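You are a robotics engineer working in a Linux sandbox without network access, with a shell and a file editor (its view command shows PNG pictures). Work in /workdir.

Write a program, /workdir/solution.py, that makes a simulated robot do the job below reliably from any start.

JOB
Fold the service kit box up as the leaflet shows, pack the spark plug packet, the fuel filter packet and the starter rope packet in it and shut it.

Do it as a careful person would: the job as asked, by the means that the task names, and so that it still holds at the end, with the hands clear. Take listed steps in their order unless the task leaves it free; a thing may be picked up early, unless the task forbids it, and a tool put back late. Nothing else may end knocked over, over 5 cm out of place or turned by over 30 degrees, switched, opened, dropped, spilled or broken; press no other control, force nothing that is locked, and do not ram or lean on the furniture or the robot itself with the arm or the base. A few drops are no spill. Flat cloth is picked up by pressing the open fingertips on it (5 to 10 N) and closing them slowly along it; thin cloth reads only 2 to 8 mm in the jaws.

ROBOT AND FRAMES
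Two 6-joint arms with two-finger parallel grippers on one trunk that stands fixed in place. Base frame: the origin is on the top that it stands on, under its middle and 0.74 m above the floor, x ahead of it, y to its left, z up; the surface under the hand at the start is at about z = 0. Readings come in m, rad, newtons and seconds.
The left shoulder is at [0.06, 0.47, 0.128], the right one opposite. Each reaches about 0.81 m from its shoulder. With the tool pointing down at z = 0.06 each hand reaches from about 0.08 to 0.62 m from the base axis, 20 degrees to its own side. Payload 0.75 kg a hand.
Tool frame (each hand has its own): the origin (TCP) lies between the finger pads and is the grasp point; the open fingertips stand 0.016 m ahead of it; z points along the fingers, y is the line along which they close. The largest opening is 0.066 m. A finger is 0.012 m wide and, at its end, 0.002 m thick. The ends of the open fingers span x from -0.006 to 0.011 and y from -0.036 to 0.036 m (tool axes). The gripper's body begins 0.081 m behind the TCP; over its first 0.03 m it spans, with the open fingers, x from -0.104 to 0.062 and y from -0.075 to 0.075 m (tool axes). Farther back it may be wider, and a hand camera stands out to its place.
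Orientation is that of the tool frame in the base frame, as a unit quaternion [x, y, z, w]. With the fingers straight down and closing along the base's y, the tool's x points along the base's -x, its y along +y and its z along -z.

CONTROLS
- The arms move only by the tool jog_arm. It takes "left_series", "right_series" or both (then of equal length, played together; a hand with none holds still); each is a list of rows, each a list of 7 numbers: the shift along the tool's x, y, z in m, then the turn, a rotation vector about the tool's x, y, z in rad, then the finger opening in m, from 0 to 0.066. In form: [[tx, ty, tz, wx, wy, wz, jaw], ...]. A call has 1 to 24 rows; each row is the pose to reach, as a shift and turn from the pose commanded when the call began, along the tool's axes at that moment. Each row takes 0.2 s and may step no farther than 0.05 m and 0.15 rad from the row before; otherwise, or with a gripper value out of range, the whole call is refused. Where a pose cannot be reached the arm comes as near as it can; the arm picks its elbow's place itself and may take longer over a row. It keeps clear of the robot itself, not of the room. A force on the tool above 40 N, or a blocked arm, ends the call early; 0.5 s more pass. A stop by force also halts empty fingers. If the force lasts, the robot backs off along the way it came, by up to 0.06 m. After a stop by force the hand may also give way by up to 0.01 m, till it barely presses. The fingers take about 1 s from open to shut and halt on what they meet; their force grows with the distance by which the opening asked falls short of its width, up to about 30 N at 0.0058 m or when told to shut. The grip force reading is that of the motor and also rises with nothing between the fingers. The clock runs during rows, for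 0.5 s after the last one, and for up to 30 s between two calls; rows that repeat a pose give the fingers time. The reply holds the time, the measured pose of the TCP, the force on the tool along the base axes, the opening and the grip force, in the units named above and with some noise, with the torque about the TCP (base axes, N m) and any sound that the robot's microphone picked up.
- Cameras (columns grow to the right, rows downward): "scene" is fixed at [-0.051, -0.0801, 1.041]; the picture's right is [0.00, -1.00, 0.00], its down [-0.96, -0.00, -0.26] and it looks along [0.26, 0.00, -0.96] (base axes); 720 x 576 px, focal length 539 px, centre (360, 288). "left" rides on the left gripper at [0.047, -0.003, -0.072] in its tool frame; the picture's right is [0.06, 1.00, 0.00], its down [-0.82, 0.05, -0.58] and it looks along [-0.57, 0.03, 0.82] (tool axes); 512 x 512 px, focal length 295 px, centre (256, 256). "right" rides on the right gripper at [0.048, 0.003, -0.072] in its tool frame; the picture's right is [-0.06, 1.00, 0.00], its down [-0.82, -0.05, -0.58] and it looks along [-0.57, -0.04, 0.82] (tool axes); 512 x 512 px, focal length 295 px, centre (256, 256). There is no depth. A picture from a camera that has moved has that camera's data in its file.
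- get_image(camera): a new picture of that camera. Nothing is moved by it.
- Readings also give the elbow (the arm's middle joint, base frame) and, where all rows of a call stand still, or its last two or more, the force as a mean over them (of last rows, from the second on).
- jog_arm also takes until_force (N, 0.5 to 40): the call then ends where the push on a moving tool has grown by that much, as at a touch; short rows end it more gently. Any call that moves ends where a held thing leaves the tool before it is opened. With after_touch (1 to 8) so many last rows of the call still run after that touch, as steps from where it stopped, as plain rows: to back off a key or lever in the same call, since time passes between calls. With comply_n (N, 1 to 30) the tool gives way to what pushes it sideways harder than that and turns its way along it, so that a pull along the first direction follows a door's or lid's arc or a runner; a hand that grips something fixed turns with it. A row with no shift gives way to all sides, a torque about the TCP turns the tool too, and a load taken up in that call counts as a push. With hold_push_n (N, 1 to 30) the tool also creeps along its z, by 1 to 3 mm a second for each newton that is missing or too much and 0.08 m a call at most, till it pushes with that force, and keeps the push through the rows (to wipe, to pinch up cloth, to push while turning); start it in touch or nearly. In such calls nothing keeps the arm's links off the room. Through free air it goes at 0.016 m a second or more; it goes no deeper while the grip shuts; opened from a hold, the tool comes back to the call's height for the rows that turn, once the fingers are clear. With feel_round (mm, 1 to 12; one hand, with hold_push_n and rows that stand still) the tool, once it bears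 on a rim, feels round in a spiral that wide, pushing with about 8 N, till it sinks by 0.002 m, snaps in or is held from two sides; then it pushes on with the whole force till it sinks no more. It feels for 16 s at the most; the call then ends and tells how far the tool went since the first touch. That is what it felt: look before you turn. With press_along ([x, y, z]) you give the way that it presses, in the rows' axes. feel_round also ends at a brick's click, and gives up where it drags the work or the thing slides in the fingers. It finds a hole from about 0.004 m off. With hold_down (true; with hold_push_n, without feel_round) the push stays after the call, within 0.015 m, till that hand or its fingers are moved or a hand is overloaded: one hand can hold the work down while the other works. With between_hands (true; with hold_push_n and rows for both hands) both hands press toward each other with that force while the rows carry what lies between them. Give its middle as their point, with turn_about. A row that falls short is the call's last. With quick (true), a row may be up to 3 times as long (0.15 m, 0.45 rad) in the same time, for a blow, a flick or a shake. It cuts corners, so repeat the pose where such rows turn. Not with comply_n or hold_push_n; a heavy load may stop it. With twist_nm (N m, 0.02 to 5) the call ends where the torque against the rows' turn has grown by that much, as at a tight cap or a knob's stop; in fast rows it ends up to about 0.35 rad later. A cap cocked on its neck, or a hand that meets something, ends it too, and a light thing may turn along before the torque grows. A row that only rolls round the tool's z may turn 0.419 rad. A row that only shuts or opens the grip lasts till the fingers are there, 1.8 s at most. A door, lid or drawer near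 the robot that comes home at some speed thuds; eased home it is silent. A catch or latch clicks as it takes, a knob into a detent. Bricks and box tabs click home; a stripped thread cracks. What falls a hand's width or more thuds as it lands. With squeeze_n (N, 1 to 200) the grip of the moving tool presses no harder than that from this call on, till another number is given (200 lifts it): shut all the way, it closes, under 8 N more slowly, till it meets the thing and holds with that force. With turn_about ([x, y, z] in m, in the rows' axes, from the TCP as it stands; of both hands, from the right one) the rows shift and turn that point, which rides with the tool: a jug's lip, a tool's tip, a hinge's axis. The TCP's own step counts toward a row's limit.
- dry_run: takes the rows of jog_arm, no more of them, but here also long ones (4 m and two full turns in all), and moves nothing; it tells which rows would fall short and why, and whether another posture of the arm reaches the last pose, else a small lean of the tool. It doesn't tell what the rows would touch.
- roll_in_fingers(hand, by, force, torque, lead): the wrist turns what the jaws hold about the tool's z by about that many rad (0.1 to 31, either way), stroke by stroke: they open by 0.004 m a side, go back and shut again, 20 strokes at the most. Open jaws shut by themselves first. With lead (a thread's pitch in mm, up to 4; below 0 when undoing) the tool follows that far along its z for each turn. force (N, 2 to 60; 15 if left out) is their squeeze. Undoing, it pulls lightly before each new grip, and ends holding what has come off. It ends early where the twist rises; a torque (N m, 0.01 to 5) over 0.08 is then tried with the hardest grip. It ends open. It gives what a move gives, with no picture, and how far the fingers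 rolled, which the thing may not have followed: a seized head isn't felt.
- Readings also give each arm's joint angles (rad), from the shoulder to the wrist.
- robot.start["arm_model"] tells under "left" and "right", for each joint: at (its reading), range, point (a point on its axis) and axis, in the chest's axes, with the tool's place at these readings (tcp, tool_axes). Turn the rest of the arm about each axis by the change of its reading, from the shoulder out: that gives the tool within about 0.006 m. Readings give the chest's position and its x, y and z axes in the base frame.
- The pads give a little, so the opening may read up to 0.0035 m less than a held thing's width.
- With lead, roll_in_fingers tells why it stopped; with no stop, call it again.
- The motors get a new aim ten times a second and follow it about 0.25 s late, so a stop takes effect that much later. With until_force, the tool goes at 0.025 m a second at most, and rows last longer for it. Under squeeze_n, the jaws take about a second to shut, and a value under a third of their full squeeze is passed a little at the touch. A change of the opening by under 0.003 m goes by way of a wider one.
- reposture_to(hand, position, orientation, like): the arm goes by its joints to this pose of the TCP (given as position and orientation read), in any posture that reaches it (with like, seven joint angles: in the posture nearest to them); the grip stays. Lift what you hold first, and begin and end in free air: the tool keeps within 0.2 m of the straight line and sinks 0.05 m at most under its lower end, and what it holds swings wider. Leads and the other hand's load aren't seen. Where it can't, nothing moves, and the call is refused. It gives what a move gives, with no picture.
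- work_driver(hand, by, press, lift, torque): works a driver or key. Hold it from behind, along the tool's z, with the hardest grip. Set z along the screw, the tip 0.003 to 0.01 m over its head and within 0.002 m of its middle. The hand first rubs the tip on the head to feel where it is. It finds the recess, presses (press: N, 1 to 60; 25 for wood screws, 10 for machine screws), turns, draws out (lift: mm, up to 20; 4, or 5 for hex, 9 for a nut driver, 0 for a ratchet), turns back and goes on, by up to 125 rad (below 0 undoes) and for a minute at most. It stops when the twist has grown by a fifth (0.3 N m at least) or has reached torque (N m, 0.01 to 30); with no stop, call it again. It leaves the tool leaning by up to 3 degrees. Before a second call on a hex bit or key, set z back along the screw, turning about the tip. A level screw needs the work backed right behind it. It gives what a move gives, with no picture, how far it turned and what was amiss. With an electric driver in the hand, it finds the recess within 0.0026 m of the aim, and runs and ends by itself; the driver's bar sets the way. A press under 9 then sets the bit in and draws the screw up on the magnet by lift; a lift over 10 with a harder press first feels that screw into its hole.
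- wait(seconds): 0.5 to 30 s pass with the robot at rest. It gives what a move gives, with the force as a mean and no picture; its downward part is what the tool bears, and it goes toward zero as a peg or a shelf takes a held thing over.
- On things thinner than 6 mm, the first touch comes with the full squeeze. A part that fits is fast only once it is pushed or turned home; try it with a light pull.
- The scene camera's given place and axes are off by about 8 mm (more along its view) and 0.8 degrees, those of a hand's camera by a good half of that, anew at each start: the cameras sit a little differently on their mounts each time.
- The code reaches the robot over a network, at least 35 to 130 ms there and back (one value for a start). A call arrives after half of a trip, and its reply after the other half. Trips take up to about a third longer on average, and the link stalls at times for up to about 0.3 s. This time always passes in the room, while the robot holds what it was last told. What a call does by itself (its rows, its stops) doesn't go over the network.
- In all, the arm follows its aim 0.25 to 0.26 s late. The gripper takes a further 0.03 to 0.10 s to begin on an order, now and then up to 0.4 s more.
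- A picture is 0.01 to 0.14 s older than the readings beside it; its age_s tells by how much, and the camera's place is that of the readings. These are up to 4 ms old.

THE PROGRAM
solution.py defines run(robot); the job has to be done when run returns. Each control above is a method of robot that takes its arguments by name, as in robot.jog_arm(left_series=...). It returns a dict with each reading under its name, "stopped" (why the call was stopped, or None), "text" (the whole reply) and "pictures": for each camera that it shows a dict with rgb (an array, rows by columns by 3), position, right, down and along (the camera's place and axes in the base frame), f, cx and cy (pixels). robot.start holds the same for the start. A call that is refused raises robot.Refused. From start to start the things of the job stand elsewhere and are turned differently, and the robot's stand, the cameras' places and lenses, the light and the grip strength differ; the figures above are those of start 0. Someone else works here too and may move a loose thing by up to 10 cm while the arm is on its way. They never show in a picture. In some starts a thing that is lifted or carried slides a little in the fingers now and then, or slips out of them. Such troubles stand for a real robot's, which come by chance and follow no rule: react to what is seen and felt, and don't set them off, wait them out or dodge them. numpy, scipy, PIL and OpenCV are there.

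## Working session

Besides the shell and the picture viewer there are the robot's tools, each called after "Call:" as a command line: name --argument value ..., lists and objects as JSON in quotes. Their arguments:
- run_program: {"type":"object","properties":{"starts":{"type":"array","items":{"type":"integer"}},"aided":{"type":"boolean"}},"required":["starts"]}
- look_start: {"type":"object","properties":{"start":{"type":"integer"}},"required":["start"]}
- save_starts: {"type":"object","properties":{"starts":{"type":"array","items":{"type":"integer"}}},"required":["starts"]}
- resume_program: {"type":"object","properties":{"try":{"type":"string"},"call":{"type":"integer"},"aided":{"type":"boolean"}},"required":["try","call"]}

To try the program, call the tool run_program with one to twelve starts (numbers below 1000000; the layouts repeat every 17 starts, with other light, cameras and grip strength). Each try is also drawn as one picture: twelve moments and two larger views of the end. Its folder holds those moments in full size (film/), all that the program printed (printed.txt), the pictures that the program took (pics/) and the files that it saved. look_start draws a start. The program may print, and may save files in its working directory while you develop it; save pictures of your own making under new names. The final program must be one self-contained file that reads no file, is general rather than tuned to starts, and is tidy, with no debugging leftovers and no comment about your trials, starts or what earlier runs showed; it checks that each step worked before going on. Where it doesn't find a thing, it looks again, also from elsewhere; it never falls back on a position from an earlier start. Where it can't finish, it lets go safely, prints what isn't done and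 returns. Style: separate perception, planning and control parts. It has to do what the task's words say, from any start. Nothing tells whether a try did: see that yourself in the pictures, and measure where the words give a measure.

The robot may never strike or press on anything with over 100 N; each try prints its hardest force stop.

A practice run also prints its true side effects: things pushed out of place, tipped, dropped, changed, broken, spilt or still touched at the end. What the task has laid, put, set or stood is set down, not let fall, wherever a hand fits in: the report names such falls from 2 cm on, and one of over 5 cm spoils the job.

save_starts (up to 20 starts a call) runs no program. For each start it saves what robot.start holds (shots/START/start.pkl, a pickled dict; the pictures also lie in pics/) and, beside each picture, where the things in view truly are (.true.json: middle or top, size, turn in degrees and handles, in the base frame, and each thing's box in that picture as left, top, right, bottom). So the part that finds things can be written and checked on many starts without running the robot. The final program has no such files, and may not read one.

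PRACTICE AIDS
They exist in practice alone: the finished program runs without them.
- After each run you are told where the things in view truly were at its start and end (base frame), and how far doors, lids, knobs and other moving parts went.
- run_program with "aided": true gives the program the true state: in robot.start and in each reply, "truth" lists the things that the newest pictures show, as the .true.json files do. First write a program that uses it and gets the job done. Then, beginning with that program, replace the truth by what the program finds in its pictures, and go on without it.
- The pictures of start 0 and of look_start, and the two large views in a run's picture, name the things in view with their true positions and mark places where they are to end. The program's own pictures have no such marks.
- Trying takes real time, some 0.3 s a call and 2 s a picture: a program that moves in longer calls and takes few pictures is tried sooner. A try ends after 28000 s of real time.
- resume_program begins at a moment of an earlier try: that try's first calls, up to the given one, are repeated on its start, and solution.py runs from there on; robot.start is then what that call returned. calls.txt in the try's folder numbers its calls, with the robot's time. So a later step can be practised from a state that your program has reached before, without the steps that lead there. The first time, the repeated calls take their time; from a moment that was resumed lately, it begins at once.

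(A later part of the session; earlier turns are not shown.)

Call:
run_program --starts '[4]' --aided true

```text
start 4: the program ran to its end; ended at 4 s after 6 calls; force stops 0; side effects: none; picture: runs/002_start4/film.png
truly, at the start (base frame, m): service kit box middle [0.214, -0.144, 0.002], turned -38.0 degrees; spark plug packet middle [0.087, 0.098, 0.01], turned 172.0 degrees; service kit box inside top [0.215, -0.143, 0.003], turned -38.0 degrees; fuel filter packet middle [0.237, 0.162, 0.01], turned 120.0 degrees; starter rope packet middle [0.677, 0.152, 0.009], turned 20.0 degrees; service kit box right back ear middle [0.36, -0.153, 0.002], turned to 0.0 degrees (shut 90.0, open 0.0); service kit box right side middle [0.308, -0.219, 0.002], turned to 0.0 degrees (shut 90.0, open 0.0); box leaflet middle [0.549, -0.132, 0.133], turned -105.0 degrees; service kit box right lid wing middle [0.404, -0.081, 0.002], turned to 0.0 degrees (shut 90.0, open 0.0); service kit box lid flap middle [0.363, 0.044, 0.002], turned to 0.0 degrees (shut 90.0, open 0.0); service kit box right front ear middle [0.253, -0.287, 0.002], turned to -0.0 degrees (shut 90.0, open 0.0); service kit box back wall middle [0.267, -0.077, 0.002], turned to -0.0 degrees (shut 90.0, open 0.0); service kit box left lid wing middle [0.232, 0.055, 0.002], turned to 0.0 degrees (shut 90.0, open 0.0); service kit box lid middle [0.316, -0.015, 0.002], turned to -0.0 degrees (shut 90.0, open 0.0); service kit box front wall middle [0.16, -0.211, 0.002], turned to -0.0 degrees (shut 90.0, open 0.0); service kit box wall top middle [0.144, -0.232, 0.002], turned to -0.0 degrees (shut 90.0, open 0.0)
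truly, at the end (base frame, m): service kit box middle [0.214, -0.144, 0.002], turned -38.0 degrees; spark plug packet middle [0.087, 0.098, 0.01], turned 172.0 degrees; service kit box inside top [0.215, -0.143, 0.003], turned -38.0 degrees; fuel filter packet middle [0.237, 0.162, 0.01], turned 120.0 degrees; starter rope packet middle [0.677, 0.152, 0.009], turned 20.0 degrees; service kit box right front ear middle [0.253, -0.287, 0.002], turned to -0.0 degrees (shut 90.0, open 0.0); service kit box front wall middle [0.16, -0.211, 0.002], turned to -0.0 degrees (shut 90.0, open 0.0); service kit box wall top middle [0.144, -0.232, 0.002], turned to -0.0 degrees (shut 90.0, open 0.0); service kit box inner wall middle [0.127, -0.253, 0.002], turned to -0.0 degrees (shut 90.0, open 0.0); service kit box right side middle [0.308, -0.219, 0.002], turned to 0.0 degrees (shut 90.0, open 0.0); service kit box lid flap middle [0.363, 0.044, 0.002], turned to 0.0 degrees (shut 90.0, open 0.0); service kit box left front ear middle [0.065, -0.138, 0.002], turned to -0.0 degrees (shut 90.0, open 0.0); service kit box right back ear middle [0.36, -0.153, 0.002], turned to 0.0 degrees (shut 90.0, open 0.0); service kit box back wall middle [0.267, -0.077, 0.002], turned to -0.0 degrees (shut 90.0, open 0.0); service kit box left side middle [0.119, -0.07, 0.002], turned to 0.0 degrees (shut 90.0, open 0.0); service kit box left lid wing middle [0.232, 0.055, 0.002], turned to 0.0 degrees (shut 90.0, open 0.0)
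truly, parts that move: service kit box right back ear turns from 90 (shut) to 0 (open) degrees: 0 at the start, 0 to 0 on the way, 0 at the end; service kit box right side turns from 90 (shut) to 0 (open) degrees: 0 at the start, 0 to 0 on the way, 0 at the end; service kit box right lid wing turns from 90 (shut) to 0 (open) degrees: 0 at the start, 0 to 0 on the way, 0 at the end; service kit box lid flap turns from 90 (shut) to 0 (open) degrees: 0 at the start, 0 to 0 on the way, 0 at the end; service kit box right front ear turns from 90 (shut) to 0 (open) degrees: -0 at the start, -0 to -0 on the way, -0 at the end; service kit box back wall turns from 90 (shut) to 0 (open) degrees: -0 at the start, -0 to -0 on the way, -0 at the end; service kit box left lid wing turns from 90 (shut) to 0 (open) degrees: 0 at the start, 0 to 0 on the way, 0 at the end; service kit box lid turns from 90 (shut) to 0 (open) degrees: -0 at the start, -0 to -0 on the way, -0 at the end
axis': [0.62, 0.78, 0.0], 'pivot': [0.244, 0.042, 0.002], 'now': 0.0, 'shut_open': [90.0, 0.0]}], 'pictures': {}}
0.8986716270446777 t: 3.2
left_position: [0.3738, 0.1876, 0.2069]
left_orientation: [0.0, 1.0, 0.004, -0.004]
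left_contact_force: [4.7, -3.6, 2.6]
left_mean force: [4.12, -4.29, 3.54]
left_ft_torque: [0.23, 0.14, 0.03]
left_grip_width: 0.0658
left_finger_force: 0.1
left_joint angles: [0.733, 0.223, 0.0, 1.349, 0.0, 1.581, 0.733]
left_elbow: [0.1519, 0.3867, 0.4084]
right_position: [0.2885, -0.1991, 0.2036]
right_orientation: [-0.002, 1.0, -0.009, -0.007]
right_contact_force: [7.6, 9.2, 3.0]
right_mean force: [8.94, 9.69, 4.38]
right_ft_torque: [-0.19, 0.25, 0.03]
right_grip_width: 0.066
right_finger_force: 0.2
right_joint angles: [0.869, 0.0, 0.0, 1.653, 0.0, 1.51, 0.866]
right_elbow: [0.0994, -0.424, 0.427]
chest position: [-0.0001, -0.0, 0.1283]
chest axes: [[1.0, 0.0, 0.0], [0.0, 1.0, 0.0], [0.0, 0.0, 1.0]] ['stopped', 'text', 't', 'left_position', 'left_orientation', 'left_contact_force', 'left_mean force', 'left_ft_torque', 'left_grip_width', 'left_finger_force', 'left_joint angles', 'left_elbow', 'right_position', 'right_orientation', 'right_contact_force', 'right_mean force', 'right_ft_torque', 'right_grip_width', 'right_finger_force', 'right_joint angles', 'right_elbow', 'chest position', 'chest axes', 'truth', 'pictures']
0.7630603313446045 t: 4.3
left_position: [0.3737, 0.1877, 0.2068]
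left_orientation: [0.0, 1.0, 0.004, -0.004]
left_contact_force: [2.8, -3.7, 2.6]
left_ft_torque: [0.23, 0.12, 0.01]
left_grip_width: 0.0658
left_finger_force: 0.1
left_joint angles: [0.733, 0.223, 0.0, 1.349, 0.0, 1.581, 0.733]
left_elbow: [0.1519, 0.3867, 0.4084]
right_position: [0.2019, -0.2489, 0.1947]
right_orientation: [0.0, 1.0, -0.01, -0.006]
right_contact_force: [6.6, 8.2, 4.1]
right_ft_torque: [-0.27, 0.1, 0.03]
right_grip_width: 0.066
right_finger_force: 0.0
right_joint angles: [1.0, -0.293, 0.0, 1.991, 0.0, 1.468, 1.0]
right_elbow: [0.0441, -0.4935, 0.4342]
chest position: [-0.0001, -0.0, 0.1283]
chest axes: [[1.0, 0.0, 0.0], [0.0, 1.0, 0.0], [0.0, 0.0, 1.0]] ['stopped', 'text', 't', 'left_position', 'left_orientation', 'left_contact_force', 'left_ft_torque', 'left_grip_width', 'left_finger_force', 'left_joint angles', 'left_elbow', 'right_position', 'right_orientation', 'right_contact_force', 'right_ft_torque', 'right_grip_width', 'right_finger_force', 'right_joint angles', 'right_elbow', 'chest position', 'chest axes', 'truth', 'pictures']
```

```bash
cd /workdir; ls -R runs | head -40; cut -c1-700 runs/002_start4/printed.txt | grep -v -E '^(left|right|chest)_? ?' | head -40; cat runs/002_start4/calls.txt
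```

```text
runs:
002_start4

runs/002_start4:
calls.txt
film
film.png
pics
printed.txt
solution.py

runs/002_start4/film:
00_0s.png
01_0s.png
02_0s.png
03_1s.png
04_1s.png
05_1s.png
06_1s.png
07_1s.png
08_1s.png
09_4s.png
10_4s.png
11_4s.png

runs/002_start4/pics:
000_left.json
000_left.png
000_right.json
000_right.png
000_scene.json
000_scene.png
002_scene.json
002_scene.png
006_right.json
006_right.png
/workdir/runs/002_start4 ['.link', 'solution.py', 'printed.txt', 'pics'] 3.13.15 (main, Aug  5 2026, 12:25:43) [GCC 15.3.0]
['stopped', 'text', 't', 'left_position', 'left_orientation', 'left_contact_force', 'left_ft_torque', 'left_grip_width', 'left_finger_force', 'left_joint angles', 'left_elbow', 'right_position', 'right_orientation', 'right_contact_force', 'right_ft_torque', 'right_grip_width', 'right_finger_force', 'right_joint angles', 'right_elbow', 'chest position', 'chest axes', 'truth', 'pictures', 'arm_model']
1.3078205585479736 t: 1.4
1.2191126346588135 taken ['stopped', 'text', 'taken', 'truth', 'pictures'] ['scene']
[{"name": "service kit box", "centre": [0.214, -0.144, 0.002], "size": [0.193, 0.123, 0.003], "yaw": -38.0, "tilt": 0, "foot_top_z": [0.0, 0.003]}, {"name": "spark plug packet", "centre": [0.087, 0.098, 0.01], "size": [0.075, 0.022, 0.02], "yaw": 172.0, "tilt": 0, "foot_top_z": [0.0, 0.02]}, {"name": "service kit box inside", "top": [0.215, -0.143, 0.003], "size": [0.166, 0.086], "yaw": -38.0}, {"name": "fuel filter packet", "centre": [0.237, 0.162, 0.01], "size": [0.046, 0.03, 0.02], "yaw": 120.0, "tilt": 0, "foot_top_z": [0.0, 0.02]}, {"name": "starter rope packet", "centre": [0.677, 0.152, 0.009], "size": [0.056, 0.046, 0.018], "yaw": 20.0, "tilt": 0, "foot_top_z": [0.0, 0.018]}, {"name":
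0.30646228790283203 {'stopped': None, 'text': 'right hand would fall short: row 1, 2 (row 1: joint 2 at its end (1 is at the shoulder); short by 0.02 m and 0.0 rad; no clear posture reaches the last pose from here)', 'right hand would fall short': 'row 1, 2 (row 1: joint 2 at its end (1 is at the shoulder); short by 0.02 m and 0.0 rad; no clear posture reaches the last pose from here)', 'truth': [{'name': 'service kit box', 'centre': [0.214, -0.144, 0.002], 'size': [0.193, 0.123, 0.003], 'yaw': -38.0, 'tilt': 0, 'foot_top_z': [0.0, 0.003]}, {'name': 'spark plug packet', 'centre': [0.087, 0.098, 0.01], 'size': [0.075, 0.022, 0.02], 'yaw': 172.0, 'tilt': 0, 'foot_top_z': [0.0, 0.02]}, {'name':
0.8986716270446777 t: 3.2
0.7630603313446045 t: 4.3
1 1.4 s jog_arm
2 1.5 s get_image
3 1.6 s dry_run
4 3.2 s wait
5 4.3 s reposture_to
6 4.4 s get_image
```

View /workdir/runs/002_start4/film.png

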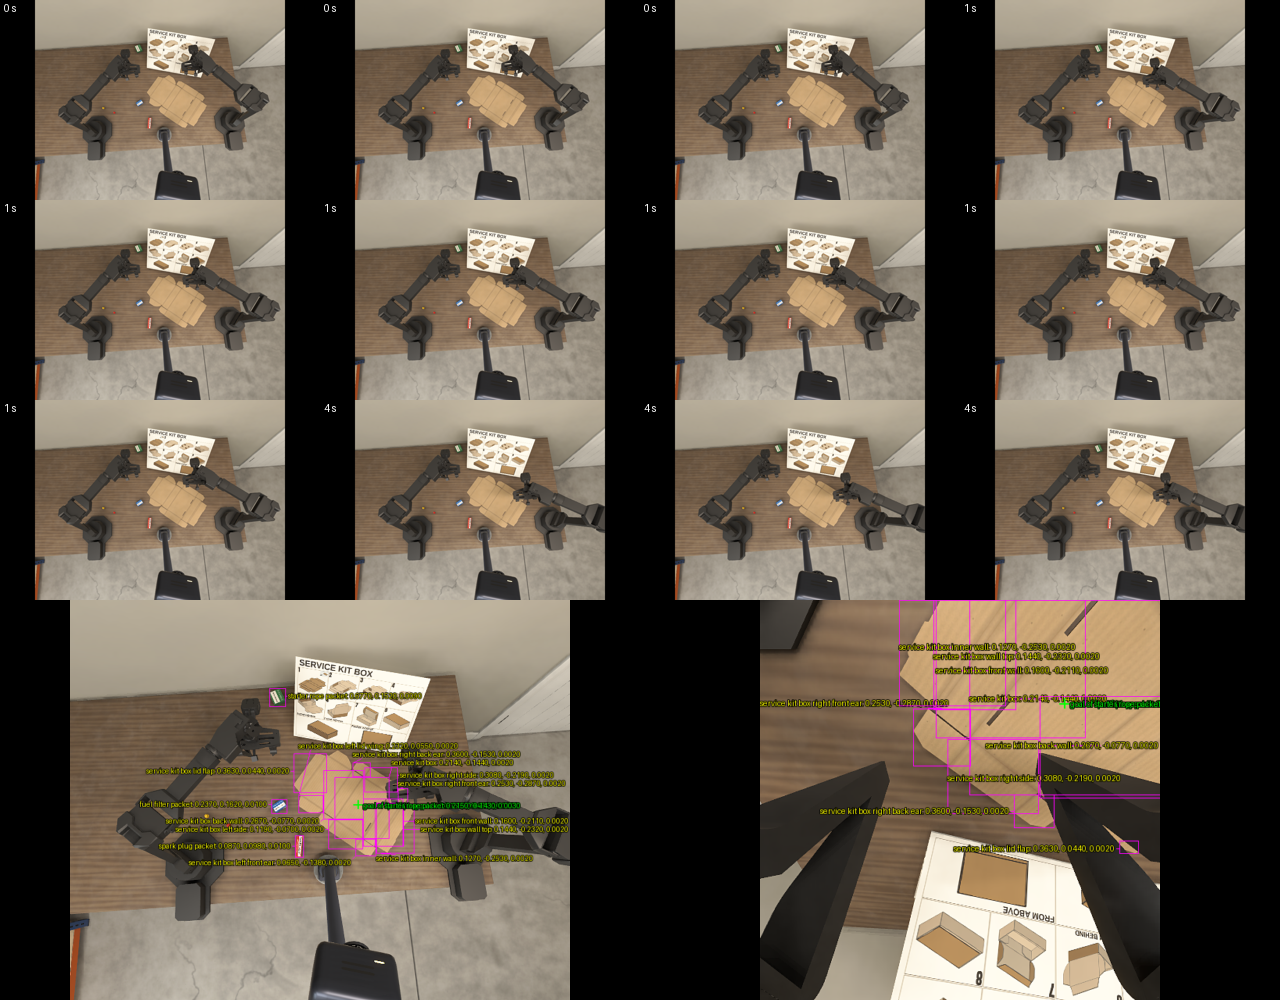

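```bash
mkdir -p /workdir/dev; cd /workdir
cat > dev/lib0.py <<'E'
import numpy as np, pickle, cv2, json
from scipy.spatial.transform import Rotation as Rot
np.set_printoptions(precision=4,suppress=True,linewidth=200)
def unit(v): v=np.asarray(v,float); return v/np.linalg.norm(v)
def rv(v): return Rot.from_rotvec(v).as_matrix()
def logr(R): return Rot.from_matrix(R).as_rotvec()
def Rz(a): return rv([0,0,a])
def frame(z,y):
    z=unit(z); y=np.asarray(y,float); y=unit(y-z*(y@z)); return np.column_stack([np.cross(y,z),y,z])
Z=np.array([0,0,1.])
class Bot:
    def __init__(s,robot):
        s.r=robot; s.last=robot.start; s.cmd={}; s.jaw={}; s.n=0; s.truth={}
        for h in('left','right'):
            s.cmd[h]=s.pose(h); s.jaw[h]=.066 if s.last[h+'_grip_width']>.06 else (0 if s.last[h+'_grip_width']<.004 else s.last[h+'_grip_width'])
        s.take(robot.start)
    def take(s,r):
        if 't' in r: s.last=r
        for t in r.get('truth',[]): s.truth[t['name'].replace('service kit box ','')]=t
    def pose(s,h): return np.array(s.last[h+'_position']),Rot.from_quat(s.last[h+'_orientation']).as_matrix()
    def F(s,h): return np.array(s.last.get(h+'_mean force',s.last[h+'_contact_force']))
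    def rows(s,h,way,step,turn):
        p,R=s.cmd[h]; out=[]; j0=s.jaw[h]
        for w in way:
            p1,R1=np.asarray(w[0],float),w[1]; j=w[2] if len(w)>2 else j0
            d=logr(R.T@R1); n=max(1,int(np.ceil(max(np.linalg.norm(p1-p)/step,np.linalg.norm(d)/turn))))
            for i in range(1,n+1): out.append((p+(p1-p)*i/n,R@rv(d*i/n),j))
            p,R,j0=p1,R1,j
        return out
    def go(s,step=.03,turn=.12,opt={},**ways):
        rows={h:s.rows(h,w,step,turn) for h,w in ways.items()}
        n=max(len(r) for r in rows.values())
        for r in rows.values(): r+= [r[-1]]*(n-len(r))
        for k in range(0,n,24):
            a={}
            for h,r in rows.items():
                p,R=s.cmd[h]
                a[h+'_series']=[[*map(float,R.T@(q-p)),*map(float,logr(R.T@Q)),float(j)] for q,Q,j in r[k:k+24]]
            rep=s.r.jog_arm(**a,**opt); s.n+=1; s.take(rep)
            for h,r in rows.items():
                q,Q,j=r[k:k+24][-1]; s.cmd[h]=(q,Q); s.jaw[h]=j
            if rep['stopped']:
                print('STOP',rep['stopped'])
                for h in rows: s.cmd[h]=(s.pose(h)[0],s.cmd[h][1])
                break
        for k in rep:
            if 'sound' in k or 'hear' in k or 'short' in k: print('   ',k,rep[k])
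        return rep
    def repo(s,h,p,R,**k):
        s.take(s.r.reposture_to(hand=h,position=[float(x) for x in p],orientation=Rot.from_matrix(R).as_quat().tolist(),**k)); s.cmd[h]=(np.array(p,float),R); s.n+=1
    def show(s,h,tag=''):
        p,R=s.pose(h); print(s.n,tag,h,'p',p,'err',((p-s.cmd[h][0])*1000).round(1),'rot',np.degrees(logr(R@s.cmd[h][1].T)).round(1),'F',s.F(h).round(1),'w',s.last[h+'_grip_width'])
    def pic(s,c,name=None):
        r=s.r.get_image(camera=c); s.n+=1; s.take(r); p=r['pictures'][c]
        pickle.dump(dict(pic=p,last={k:v for k,v in s.last.items() if k not in('pictures',)},truth=r.get('truth'),cmd=dict(s.cmd)),open(f'{name or "%03d_%s"%(s.n,c)}.pkl','wb'))
        return p
    def angles(s):
        b=s.truth['service kit box']
        print(s.n,'box',b['centre'],b['yaw'],b['tilt'],{k:t['now'] for k,t in s.truth.items() if 'now' in t and abs(t['now'])>0.5})
    def box(s):
        b=s.truth['service kit box']; return np.array([*b['centre'][:2],0]),Rz(np.radians(b['yaw']))
E
cat > solution.py <<'E'
import sys; sys.path.insert(0,'/workdir/dev')
from lib0 import *
def run(robot):
    b=Bot(robot); c,B=b.box(); X,Y=B[:,0],B[:,1]
    P=lambda x,y,z:c+B@np.array([x,y,z])
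    # left holds the floor, leaning
    zl=unit([0.1,-0.5,-1]); Rl=frame(zl,[0.2,1,0])
    tip=P(-.04,0.02,0.003)
    b.go(left=[(tip-.016*zl+.12*Z,Rl,0)],right=[([.25,-.3,.2],b.cmd['right'][1])]); b.show('left'); b.pic('left')
    b.go(left=[(tip-.016*zl+.03*Z,Rl,0)]); b.show('left'); b.pic('left')
    for k in range(5):
        b.go(left=[(tip-.016*zl+(.02-.008*k)*Z,Rl,0)],step=.004); b.show('left')
    th=np.radians(55)
    zr=-X*np.cos(th)-Z*np.sin(th); Rr=frame(zr,-X)
    print(Rr)
    off=Rr@np.array([0,-.033,.016])
    tip=P(.17,0,0)
    b.go(right=[(tip-off+.1*Z,Rr,.066)]); b.show('right'); b.pic('right')
    b.go(right=[(tip-off+.03*Z,Rr,.066)]); b.show('right'); b.pic('right')
    for k in range(4):
        b.go(right=[(tip-off+(.02-.007*k)*Z,Rr,.066)],step=.004); b.show('right')
    b.pic('right')
    for k in range(1,7):
        b.go(right=[(tip-off-.001*Z-.008*k*X,Rr,.066)],step=.004); b.show('right')
        b.pic('right'); b.angles()
    p=b.cmd['right'][0]
    for k in range(1,5):
        b.go(right=[(p+.006*k*Z-.002*k*X,Rr,.066)],step=.004); b.show('right')
        b.pic('right'); b.angles()
    b.pic('scene')
E
```

```text
(no output)
```

Call:
run_program --starts '[4]' --aided true

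```text
start 4: the program ran to its end; ended at 30 s after 39 calls; force stops 0; side effects: kit box is still touched; kit box right side is still touched; picture: runs/003_start4/film.png
truly, at the start (base frame, m): service kit box middle [0.214, -0.144, 0.002], turned -38.0 degrees; spark plug packet middle [0.087, 0.098, 0.01], turned 172.0 degrees; service kit box inside top [0.215, -0.143, 0.003], turned -38.0 degrees; fuel filter packet middle [0.237, 0.162, 0.01], turned 120.0 degrees; starter rope packet middle [0.677, 0.152, 0.009], turned 20.0 degrees; service kit box right back ear middle [0.36, -0.153, 0.002], turned to 0.0 degrees (shut 90.0, open 0.0); service kit box right side middle [0.308, -0.219, 0.002], turned to 0.0 degrees (shut 90.0, open 0.0); box leaflet middle [0.549, -0.132, 0.133], turned -105.0 degrees; service kit box right lid wing middle [0.404, -0.081, 0.002], turned to 0.0 degrees (shut 90.0, open 0.0); service kit box lid flap middle [0.363, 0.044, 0.002], turned to 0.0 degrees (shut 90.0, open 0.0); service kit box right front ear middle [0.253, -0.287, 0.002], turned to -0.0 degrees (shut 90.0, open 0.0); service kit box back wall middle [0.267, -0.077, 0.002], turned to -0.0 degrees (shut 90.0, open 0.0); service kit box left lid wing middle [0.232, 0.055, 0.002], turned to 0.0 degrees (shut 90.0, open 0.0); service kit box lid middle [0.316, -0.015, 0.002], turned to -0.0 degrees (shut 90.0, open 0.0); service kit box front wall middle [0.16, -0.211, 0.002], turned to -0.0 degrees (shut 90.0, open 0.0); service kit box wall top middle [0.144, -0.232, 0.002], turned to -0.0 degrees (shut 90.0, open 0.0)
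truly, at the end (base frame, m): service kit box middle [0.2, -0.138, 0.002], turned -39.0 degrees; spark plug packet middle [0.087, 0.098, 0.01], turned 172.0 degrees; service kit box inside top [0.201, -0.137, 0.003], turned -39.0 degrees; fuel filter packet middle [0.237, 0.162, 0.01], turned 120.0 degrees; starter rope packet middle [0.677, 0.152, 0.009], turned 20.0 degrees; service kit box right side middle [0.293, -0.214, 0.008], turned to 14.8 degrees (shut 90.0, open 0.0); service kit box back wall middle [0.254, -0.072, 0.002], turned to 0.0 degrees (shut 90.0, open 0.0); service kit box right back ear middle [0.346, -0.148, 0.008], turned to 0.1 degrees (shut 90.0, open 0.0); service kit box left side middle [0.107, -0.062, 0.002], turned to 0.0 degrees (shut 90.0, open 0.0); service kit box right front ear middle [0.237, -0.281, 0.008], turned to 0.0 degrees (shut 90.0, open 0.0); service kit box left back ear middle [0.161, 0.003, 0.002], turned to 0.0 degrees (shut 90.0, open 0.0); service kit box front wall middle [0.146, -0.204, 0.002], turned to -0.0 degrees (shut 90.0, open 0.0); service kit box wall top middle [0.129, -0.225, 0.002], turned to 0.0 degrees (shut 90.0, open 0.0); service kit box left front ear middle [0.052, -0.13, 0.002], turned to -0.0 degrees (shut 90.0, open 0.0); service kit box lid middle [0.305, -0.01, 0.002], turned to -0.0 degrees (shut 90.0, open 0.0); service kit box inner wall middle [0.112, -0.245, 0.002], turned to 0.0 degrees (shut 90.0, open 0.0)
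truly, parts that move: service kit box right back ear turns from 90 (shut) to 0 (open) degrees: 0 at the start, 0 to 0.1 on the way, 0.1 at the end; service kit box right side turns from 90 (shut) to 0 (open) degrees: 0 at the start, 0 to 14.8 on the way, 14.8 at the end; service kit box right lid wing turns from 90 (shut) to 0 (open) degrees: 0 at the start, 0 to 0 on the way, 0 at the end; service kit box lid flap turns from 90 (shut) to 0 (open) degrees: 0 at the start, 0 to 0 on the way, 0 at the end; service kit box right front ear turns from 90 (shut) to 0 (open) degrees: -0 at the start, -0 to -0 on the way, 0 at the end; service kit box back wall turns from 90 (shut) to 0 (open) degrees: -0 at the start, -0 to 0.1 on the way, 0 at the end; service kit box left lid wing turns from 90 (shut) to 0 (open) degrees: 0 at the start, 0 to 0 on the way, 0 at the end; service kit box lid turns from 90 (shut) to 0 (open) degrees: -0 at the start, -0 to -0 on the way, -0 at the end
  0.0294] err [ 1.7 -2.1  8.1] rot [-0.4 -0.9  0.1] F [ 0.1 -4.5  4.9] w 0.0
8  left p [ 0.1953 -0.0989  0.0214] err [ 1.9 -2.4  8.1] rot [-0.4 -1.   0.1] F [ 1.  -4.   5.4] w 0.0
9  left p [ 0.1954 -0.099   0.0157] err [ 2.  -2.5 10.4] rot [-0.7 -1.   0.1] F [-0.5 -3.4  8.2] w 0.0
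[[-0.6157 -0.6455 -0.452 ]
 [-0.788   0.5043  0.3531]
 [-0.      0.5736 -0.8192]]
10  right p [ 0.3323 -0.2385  0.134 ] err [-1.6 -0.8  2. ] rot [-0.1 -0.3 -0.4] F [-10.7  -4.9  -3.8] w 0.066
12  right p [ 0.3356 -0.2367  0.0688] err [1.7 1.  6.8] rot [ 0.3 -0.5  0. ] F [1.9 1.9 5.2] w 0.066
14  right p [ 0.3364 -0.2366  0.0575] err [2.5 1.1 5.5] rot [ 0.4 -0.6 -0.1] F [2.4 0.8 4.7] w 0.066
15  right p [ 0.3365 -0.2365  0.0508] err [2.6 1.2 5.8] rot [ 0.3 -0.5 -0.1] F [2.  0.7 4.8] w 0.066
16  right p [ 0.3366 -0.2363  0.0449] err [2.7 1.4 6.9] rot [ 0.4 -0.6 -0.1] F [2.5 1.3 5.1] w 0.066
17  right p [ 0.3361 -0.2366  0.0381] err [2.2 1.1 7.1] rot [ 0.4 -0.6 -0.1] F [3.4 0.4 4.5] w 0.066
19  right p [ 0.3299 -0.2326  0.0351] err [2.3 0.1 4.1] rot [ 0.4 -0.2  0.1] F [6.2 2.2 1.9] w 0.066
20 box [0.214, -0.145, 0.002] -38.0 0 {}
21  right p [ 0.3289 -0.2312  0.0342] err [ 7.6 -3.4  3.2] rot [ 0.3 -0.5 -0.4] F [15.1 -0.3  5.8] w 0.0659
22 box [0.214, -0.145, 0.002] -38.0 0 {}
23  right p [ 0.3248 -0.2281  0.0344] err [ 9.8 -5.2  3.4] rot [ 0.2 -0.8 -0.9] F [15.9 -0.2  3.2] w 0.066
24 box [0.214, -0.145, 0.002] -38.0 0 {}
25  right p [ 0.3185 -0.2232  0.0342] err [ 9.8 -5.2  3.2] rot [ 0.2 -0.7 -0.8] F [15.3  0.1  6.5] w 0.066
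26 box [0.214, -0.145, 0.002] -38.0 0 {}
27  right p [ 0.3136 -0.2187  0.0346] err [11.2 -5.7  3.6] rot [ 0. -1. -1.] F [17.1 -2.9  7.2] w 0.066
28 box [0.214, -0.145, 0.002] -38.0 0 {}
29  right p [ 0.3102 -0.216   0.0344] err [14.1 -7.9  3.4] rot [-0.1 -1.3 -1.5] F [19.6 -4.5  6.1] w 0.066
30 box [0.21, -0.143, 0.002] -38.0 0 {}
31  right p [ 0.3057 -0.2132  0.0344] err [11.2 -6.3 -2.6] rot [-0.4 -0.7 -1.1] F [16.1 -1.  -3.5] w 0.066
32 box [0.205, -0.14, 0.001] -38.0 0 {}
33  right p [ 0.3021 -0.2125  0.0374] err [ 9.2 -6.8 -5.6] rot [-0.7 -0.3 -1. ] F [14.3 -2.3 -6.2] w 0.066
34 box [0.202, -0.139, 0.002] -39.0 0 {'right side': 1.9}
35  right p [ 0.2999 -0.2119  0.042 ] err [ 8.6 -7.5 -7. ] rot [-0.8 -0.  -1.1] F [12.6 -2.9 -5.9] w 0.066
36 box [0.201, -0.138, 0.002] -39.0 0 {'right side': 7.2}
37  right p [ 0.2977 -0.2112  0.0482] err [ 7.9 -8.  -6.8] rot [-0.9 -0.1 -1.1] F [13.3 -1.3 -6.3] w 0.066
38 box [0.2, -0.138, 0.002] -39.0 0 {'right side': 14.8}
```

```bash
cd /workdir; head -12 runs/003_start4/printed.txt; cat > dev/mont.py <<'E'
import sys,cv2,numpy as np,glob,os
# usage: mont.py out cols scale files...
out,cols,sc=sys.argv[1],int(sys.argv[2]),float(sys.argv[3]); ims=[]
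for f in sys.argv[4:]:
    im=cv2.imread(f); im=cv2.resize(im,None,fx=sc*512/im.shape[0],fy=sc*512/im.shape[0],interpolation=cv2.INTER_AREA)
    cv2.putText(im,os.path.basename(f)[:-4],(4,16),0,.5,(0,255,255),1); ims.append(im)
rows=[np.hstack(ims[i:i+cols]) for i in range(0,len(ims),cols)]
w=max(r.shape[1] for r in rows)
cv2.imwrite(out,np.vstack([np.pad(r,((0,0),(0,w-r.shape[1]),(0,0))) for r in rows]))
E
ls runs/003_start4/pics/*.png | xargs -n1 basename | tr '\n' ' '; cd runs/003_start4/pics; python3 ../../../dev/mont.py /workdir/v/m.png 3 0.9 002_left.png 004_left.png 011_right.png 018_right.png 028_right.png 038_right.png
```

```text
1  left p [ 0.1937 -0.0921  0.1398] err [0.3 4.4 2.5] rot [ 0.8 -0.4  0.2] F [-4.7 17.5 -2.9] w 0.0
3  left p [ 0.1949 -0.098   0.0555] err [ 1.5 -1.5  8.2] rot [-0.4 -0.9  0.2] F [ 0.8 -3.5  5.9] w 0.0
5  left p [ 0.195  -0.0984  0.045 ] err [ 1.6 -1.9  7.7] rot [-0.4 -0.9  0.2] F [ 1.  -4.   5.9] w 0.0
6  left p [ 0.1951 -0.0988  0.0361] err [ 1.7 -2.3  6.8] rot [-0.4 -0.9  0.2] F [ 0.3 -4.2  5.6] w 0.0
7  left p [ 0.1951 -0.0986  0.0294] err [ 1.7 -2.1  8.1] rot [-0.4 -0.9  0.1] F [ 0.1 -4.5  4.9] w 0.0
8  left p [ 0.1953 -0.0989  0.0214] err [ 1.9 -2.4  8.1] rot [-0.4 -1.   0.1] F [ 1.  -4.   5.4] w 0.0
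9  left p [ 0.1954 -0.099   0.0157] err [ 2.  -2.5 10.4] rot [-0.7 -1.   0.1] F [-0.5 -3.4  8.2] w 0.0
[[-0.6157 -0.6455 -0.452 ]
 [-0.788   0.5043  0.3531]
 [-0.      0.5736 -0.8192]]
10  right p [ 0.3323 -0.2385  0.134 ] err [-1.6 -0.8  2. ] rot [-0.1 -0.3 -0.4] F [-10.7  -4.9  -3.8] w 0.066
12  right p [ 0.3356 -0.2367  0.0688] err [1.7 1.  6.8] rot [ 0.3 -0.5  0. ] F [1.9 1.9 5.2] w 0.066
000_left.png 000_right.png 000_scene.png 002_left.png 004_left.png 013_right.png 015_right.png 021_right.png 023_right.png 025_right.png 027_right.png 029_right.png 032_right.png 034_right.png 036_right.png 038_right.png 040_right.png 043_right.png 044_scene.png [ WARN:0@0.036] global loadsave.cpp:275 findDecoder imread_('011_right.png'): can't open/read file: check file path/integrity
Traceback (most recent call last):
  File "/workdir/runs/003_start4/pics/../../../dev/mont.py", line 5, in <module>
    im=cv2.imread(f); im=cv2.resize(im,None,fx=sc*512/im.shape[0],fy=sc*512/im.shape[0],interpolation=cv2.INTER_AREA)
                                                      ^^^^^^^^
AttributeError: 'NoneType' object has no attribute 'shape'
```

View /workdir/v/m.png

```text
The path /workdir/v/m.png does not exist. Please provide a valid path.
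```

```bash
cd /workdir; tr '\n' ';' < runs/003_start4/calls.txt | cut -c1-600; cd runs/003_start4/pics; python3 ../../../dev/mont.py /workdir/v/m.png 3 0.9 002_left.png 004_left.png 013_right.png 021_right.png 032_right.png 043_right.png
```

```text
1 3.0 s jog_arm;2 3.1 s get_image;3 4.5 s jog_arm;4 4.5 s get_image;5 5.7 s jog_arm;6 6.7 s jog_arm;7 7.7 s jog_arm;8 8.7 s jog_arm;9 9.7 s jog_arm;10 12.3 s jog_arm;11 12.3 s get_image;12 13.5 s jog_arm;13 13.6 s get_image;14 15.0 s jog_arm;15 16.0 s jog_arm;16 17.0 s jog_arm;17 18.0 s jog_arm;18 18.0 s get_image;19 19.2 s jog_arm;20 19.3 s get_image;21 20.3 s jog_arm;22 20.4 s get_image;23 21.6 s jog_arm;24 21.7 s get_image;25 22.9 s jog_arm;26 22.9 s get_image;27 23.9 s jog_arm;28 24.0 s get_image;29 25.2 s jog_arm;30 25.3 s get_image;31 26.3 s jog_arm;32 26.4 s get_image;33 27.4 s jog_arm;
```

View /workdir/v/m.png

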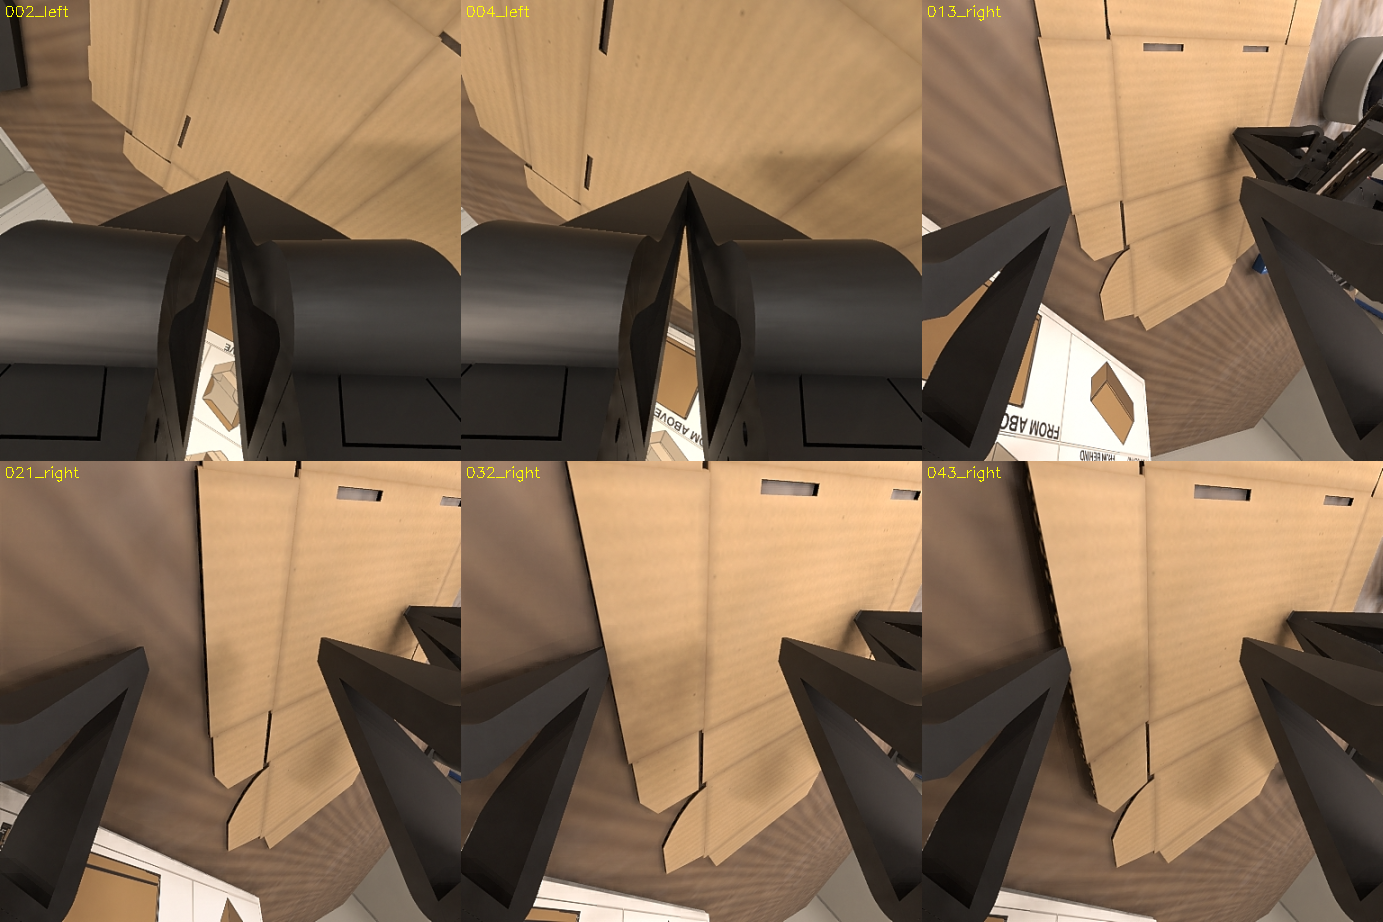

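```bash
cd /workdir; cat > solution.py <<'E'
import sys; sys.path.insert(0,'/workdir/dev')
from lib0 import *
def run(robot):
    b=Bot(robot) if 't' in robot.start else None
    s=pickle.load(open('/workdir/runs/003_start4/038_right.pkl','rb')); b.cmd=s['cmd']; b.jaw={'left':0,'right':.066}
    b.pic('right')
    c,B=b.box(); X,Y=B[:,0],B[:,1]
    P=lambda x,y,z:c+B@np.array([x,y,z])
    p,R=b.cmd['left']; b.go(left=[(p-.008*Z,R)]); b.show('left')
    p,Rr=b.cmd['right']
    for dx,dz in [(.01,.003),(.02,.006),(.03,.008),(.04,.01),(.05,.01),(.02,.01),(.0,.01)]:
        b.go(right=[(p-dx*X+dz*Z,Rr)],step=.005); b.show('right'); b.pic('right'); b.angles()
    b.take(robot.wait(seconds=5)); b.pic('right'); b.angles()
    for dx,dz in [(.06,.01),(.07,.01),(.02,.01),(.08,.005),(.09,0),(.02,.01)]:
        b.go(right=[(p-dx*X+dz*Z,Rr)],step=.01); b.show('right'); b.pic('right'); b.angles()
    b.take(robot.wait(seconds=20)); b.pic('right'); b.angles()
E
```

```text
(no output)
```

Call:
resume_program --try "003_start4" --call 37 --aided true

```text
start 4: the program ran to its end; ended at 77 s after 32 calls; force stops 0; side effects: kit box is still touched; picture: runs/004_start4/film.png
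truly, at the start (base frame, m): service kit box middle [0.214, -0.144, 0.002], turned -38.0 degrees; spark plug packet middle [0.087, 0.098, 0.01], turned 172.0 degrees; service kit box inside top [0.215, -0.143, 0.003], turned -38.0 degrees; fuel filter packet middle [0.237, 0.162, 0.01], turned 120.0 degrees; starter rope packet middle [0.677, 0.152, 0.009], turned 20.0 degrees; service kit box right back ear middle [0.36, -0.153, 0.002], turned to 0.0 degrees (shut 90.0, open 0.0); service kit box right side middle [0.308, -0.219, 0.002], turned to 0.0 degrees (shut 90.0, open 0.0); box leaflet middle [0.549, -0.132, 0.133], turned -105.0 degrees; service kit box right lid wing middle [0.404, -0.081, 0.002], turned to 0.0 degrees (shut 90.0, open 0.0); service kit box lid flap middle [0.363, 0.044, 0.002], turned to 0.0 degrees (shut 90.0, open 0.0); service kit box right front ear middle [0.253, -0.287, 0.002], turned to -0.0 degrees (shut 90.0, open 0.0); service kit box back wall middle [0.267, -0.077, 0.002], turned to -0.0 degrees (shut 90.0, open 0.0); service kit box left lid wing middle [0.232, 0.055, 0.002], turned to 0.0 degrees (shut 90.0, open 0.0); service kit box lid middle [0.316, -0.015, 0.002], turned to -0.0 degrees (shut 90.0, open 0.0); service kit box front wall middle [0.16, -0.211, 0.002], turned to -0.0 degrees (shut 90.0, open 0.0); service kit box wall top middle [0.144, -0.232, 0.002], turned to -0.0 degrees (shut 90.0, open 0.0)
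truly, at the end (base frame, m): service kit box middle [0.195, -0.133, 0.002], turned -37.0 degrees; spark plug packet middle [0.087, 0.098, 0.01], turned 172.0 degrees; service kit box inside top [0.196, -0.131, 0.003], turned -37.0 degrees; fuel filter packet middle [0.237, 0.162, 0.01], turned 120.0 degrees; starter rope packet middle [0.677, 0.152, 0.009], turned 20.0 degrees; service kit box right side middle [0.277, -0.194, 0.025], turned to 76.4 degrees (shut 90.0, open 0.0); service kit box back wall middle [0.247, -0.065, 0.002], turned to 0.1 degrees (shut 90.0, open 0.0); service kit box right back ear middle [0.331, -0.129, 0.023], turned to -8.4 degrees (shut 90.0, open 0.0); service kit box right front ear middle [0.228, -0.266, 0.023], turned to -8.4 degrees (shut 90.0, open 0.0); service kit box left side middle [0.099, -0.061, 0.002], turned to 0.1 degrees (shut 90.0, open 0.0); service kit box front wall middle [0.144, -0.201, 0.002], turned to -0.0 degrees (shut 90.0, open 0.0); service kit box left back ear middle [0.15, 0.007, 0.002], turned to 0.1 degrees (shut 90.0, open 0.0); service kit box wall top middle [0.128, -0.222, 0.002], turned to 0.0 degrees (shut 90.0, open 0.0); service kit box left front ear middle [0.047, -0.13, 0.002], turned to -0.0 degrees (shut 90.0, open 0.0); service kit box lid middle [0.295, -0.001, 0.002], turned to -0.1 degrees (shut 90.0, open 0.0); service kit box inner wall middle [0.112, -0.244, 0.002], turned to 0.0 degrees (shut 90.0, open 0.0)
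truly, parts that move: service kit box right back ear turns from 90 (shut) to 0 (open) degrees: 0 at the start, -22 to 0.1 on the way, -8.4 at the end; service kit box right side turns from 90 (shut) to 0 (open) degrees: 0 at the start, 0 to 145.1 on the way, 76.4 at the end; service kit box right lid wing turns from 90 (shut) to 0 (open) degrees: 0 at the start, 0 to 0 on the way, 0 at the end; service kit box lid flap turns from 90 (shut) to 0 (open) degrees: 0 at the start, 0 to 0 on the way, 0 at the end; service kit box right front ear turns from 90 (shut) to 0 (open) degrees: -0 at the start, -22.1 to -0 on the way, -8.4 at the end; service kit box back wall turns from 90 (shut) to 0 (open) degrees: -0 at the start, -0 to 0.3 on the way, 0.1 at the end; service kit box left lid wing turns from 90 (shut) to 0 (open) degrees: 0 at the start, 0 to 0 on the way, 0 at the end; service kit box lid turns from 90 (shut) to 0 (open) degrees: -0 at the start, -0.1 to -0 on the way, -0.1 at the end
 p [ 0.2955 -0.2084  0.0535] err [ 13.5 -11.5  -4.5] rot [-1.3 -0.6 -1.4] F [20.6 -6.8 -0.1] w 0.066
4 box [0.2, -0.137, 0.002] -39.0 0 {'right side': 22.1}
5  right p [ 0.2918 -0.2038  0.0596] err [ 17.6 -13.2  -1.4] rot [-1.2 -1.4 -1.7] F [21.1 -9.8  4.3] w 0.066
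6 box [0.198, -0.136, 0.002] -39.0 0 {'right side': 30.7}
7  right p [ 0.2864 -0.1974  0.0654] err [ 20.  -13.1   2.4] rot [-0.9 -2.  -1.7] F [ 21.8 -10.7  11.4] w 0.066
8 box [0.196, -0.134, 0.002] -38.0 0 {'right side': 40.1}
9  right p [ 0.2783 -0.1896  0.0735] err [ 19.6 -11.6   8.5] rot [-0.6 -2.4 -1.7] F [ 15.8 -14.2  19.5] w 0.066
10 box [0.194, -0.133, 0.001] -37.0 0 {'right side': 55.0}
11  right p [ 0.2618 -0.1763  0.0815] err [10.9 -4.6 16.5] rot [ 0.3 -1.  -1.8] F [  3.6 -12.1  30.7] w 0.0638
12 box [0.194, -0.132, 0.001] -37.0 0 {'right side': 89.8}
13  right p [ 0.28   -0.1908  0.0736] err [ 5.8 -0.2  8.6] rot [ 0.9 -1.4 -0.9] F [-2.5 -5.6  6.6] w 0.0662
14 box [0.195, -0.132, 0.002] -37.0 0 {'right side': 53.3}
15  right p [ 0.2883 -0.2035  0.0679] err [-1.5 -0.3  2.9] rot [ 0.2 -0.  -0.3] F [-10.8  -5.4   0. ] w 0.0662
16 box [0.195, -0.133, 0.002] -37.0 0 {'right side': 45.1}
17 box [0.195, -0.133, 0.002] -37.0 0 {'right side': 45.1}
18  right p [ 0.2443 -0.1645  0.0769] err [ 1.2  0.9 11.9] rot [ 0.7 -0.2 -0.4] F [2.6 0.6 9.1] w 0.0655
19 box [0.195, -0.133, 0.002] -37.0 0 {'right side': 117.1}
20  right p [ 0.241  -0.1609  0.071 ] err [ 5.6 -1.8  6. ] rot [ 0.4 -1.  -0.1] F [ 5.2 -0.8  4.8] w 0.0661
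21 box [0.195, -0.133, 0.002] -37.0 0 {'right side': 125.5}
22  right p [ 0.272  -0.1903  0.0686] err [-2.2  0.3  3.6] rot [ 0.3 -0.2 -0.3] F [-10.5  -5.5  -0.2] w 0.0661
23 box [0.195, -0.133, 0.002] -37.0 0 {'right side': 63.8}
24  right p [ 0.2408 -0.1603  0.0577] err [13.2 -7.5 -2.3] rot [-1.  -0.5 -1.1] F [15.5 -3.4  1.3] w 0.0661
25 box [0.195, -0.133, 0.002] -37.0 0 {'right side': 138.6, 'right back ear': -6.8, 'right front ear': -6.8}
26  right p [ 0.2384 -0.1577  0.0551] err [ 18.6 -11.1   0.1] rot [-1.1 -1.2 -1.6] F [ 18.4 -12.    8.3] w 0.0661
27 box [0.195, -0.133, 0.002] -37.0 0 {'right side': 145.1, 'right back ear': -22.0, 'right front ear': -22.1}
28  right p [ 0.2735 -0.1904  0.0684] err [-0.7  0.2  3.4] rot [ 0.2 -0.2 -0.3] F [-9.4 -4.7 -0.1] w 0.0661
29 box [0.195, -0.132, 0.002] -37.0 0 {'right side': 76.5, 'right back ear': -8.4, 'right front ear': -8.4}
30 box [0.195, -0.133, 0.002] -37.0 0 {'right side': 76.4, 'right back ear': -8.4, 'right front ear': -8.4}
```

```bash
cd /workdir
cat > solution.py <<'E'
import sys; sys.path.insert(0,'/workdir/dev')
from lib0 import *
def run(robot):
    b=Bot(robot)
    def look(h,campos,target,up):
        # tool frame such that camera at campos looks at target
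        a=unit(np.array(target)-campos); d=-np.array(up,float); d=unit(d-a*(d@a)); r=np.cross(d,a)
        C=np.column_stack([r,d,a]); T=np.column_stack([[0,1,0],unit([-.82,0,-.57]),unit([-.57,0,.82])])
        R=C@T.T; return np.array(campos)-R@[.047,0,-.072],R
    D=frame([0,0,-1],[0,1,0])
    b.go(right=[([.25,-.3,.25],D)])
    b.go(left=[([.25,.08,.1],D)])
    p,R=look('right',np.array([.25,-.17,.24]),[.25,.08,.10],[0,0,-1])
    print(p,R)
    Rh=frame([0,1,-.9],[1,0,0])
    for R in (frame([0,1,-.7],[1,0,0]),):
        b.go(right=[([.25,-.1,.1],R)]); b.pic('right')
        for a in (0,np.pi/2):
            for j in (.066,0):
                b.go(left=[([.25,.08,.1],Rz(a)@D,j),([.25,.08,.1],Rz(a)@D,j)]); b.pic('right')
E
python3 - <<'E'
import pickle,cv2,numpy as np
def crop(i,x,y,w,k):
    im=pickle.load(open(f'/workdir/shots/{i}/start.pkl','rb'))['pictures']['scene']['rgb'][:,:,::-1]
    a=cv2.resize(im[y:y+w,x:x+w],(600,600),interpolation=cv2.INTER_CUBIC)
    return (255*(a/255.)**.6).astype('u1')
cv2.imwrite('/workdir/v/m.png',np.hstack([crop(16,440,90,260,2),crop(1,340,30,190,3),crop(5,250,0,150,3)]))
E
```

```text
(no output)
```

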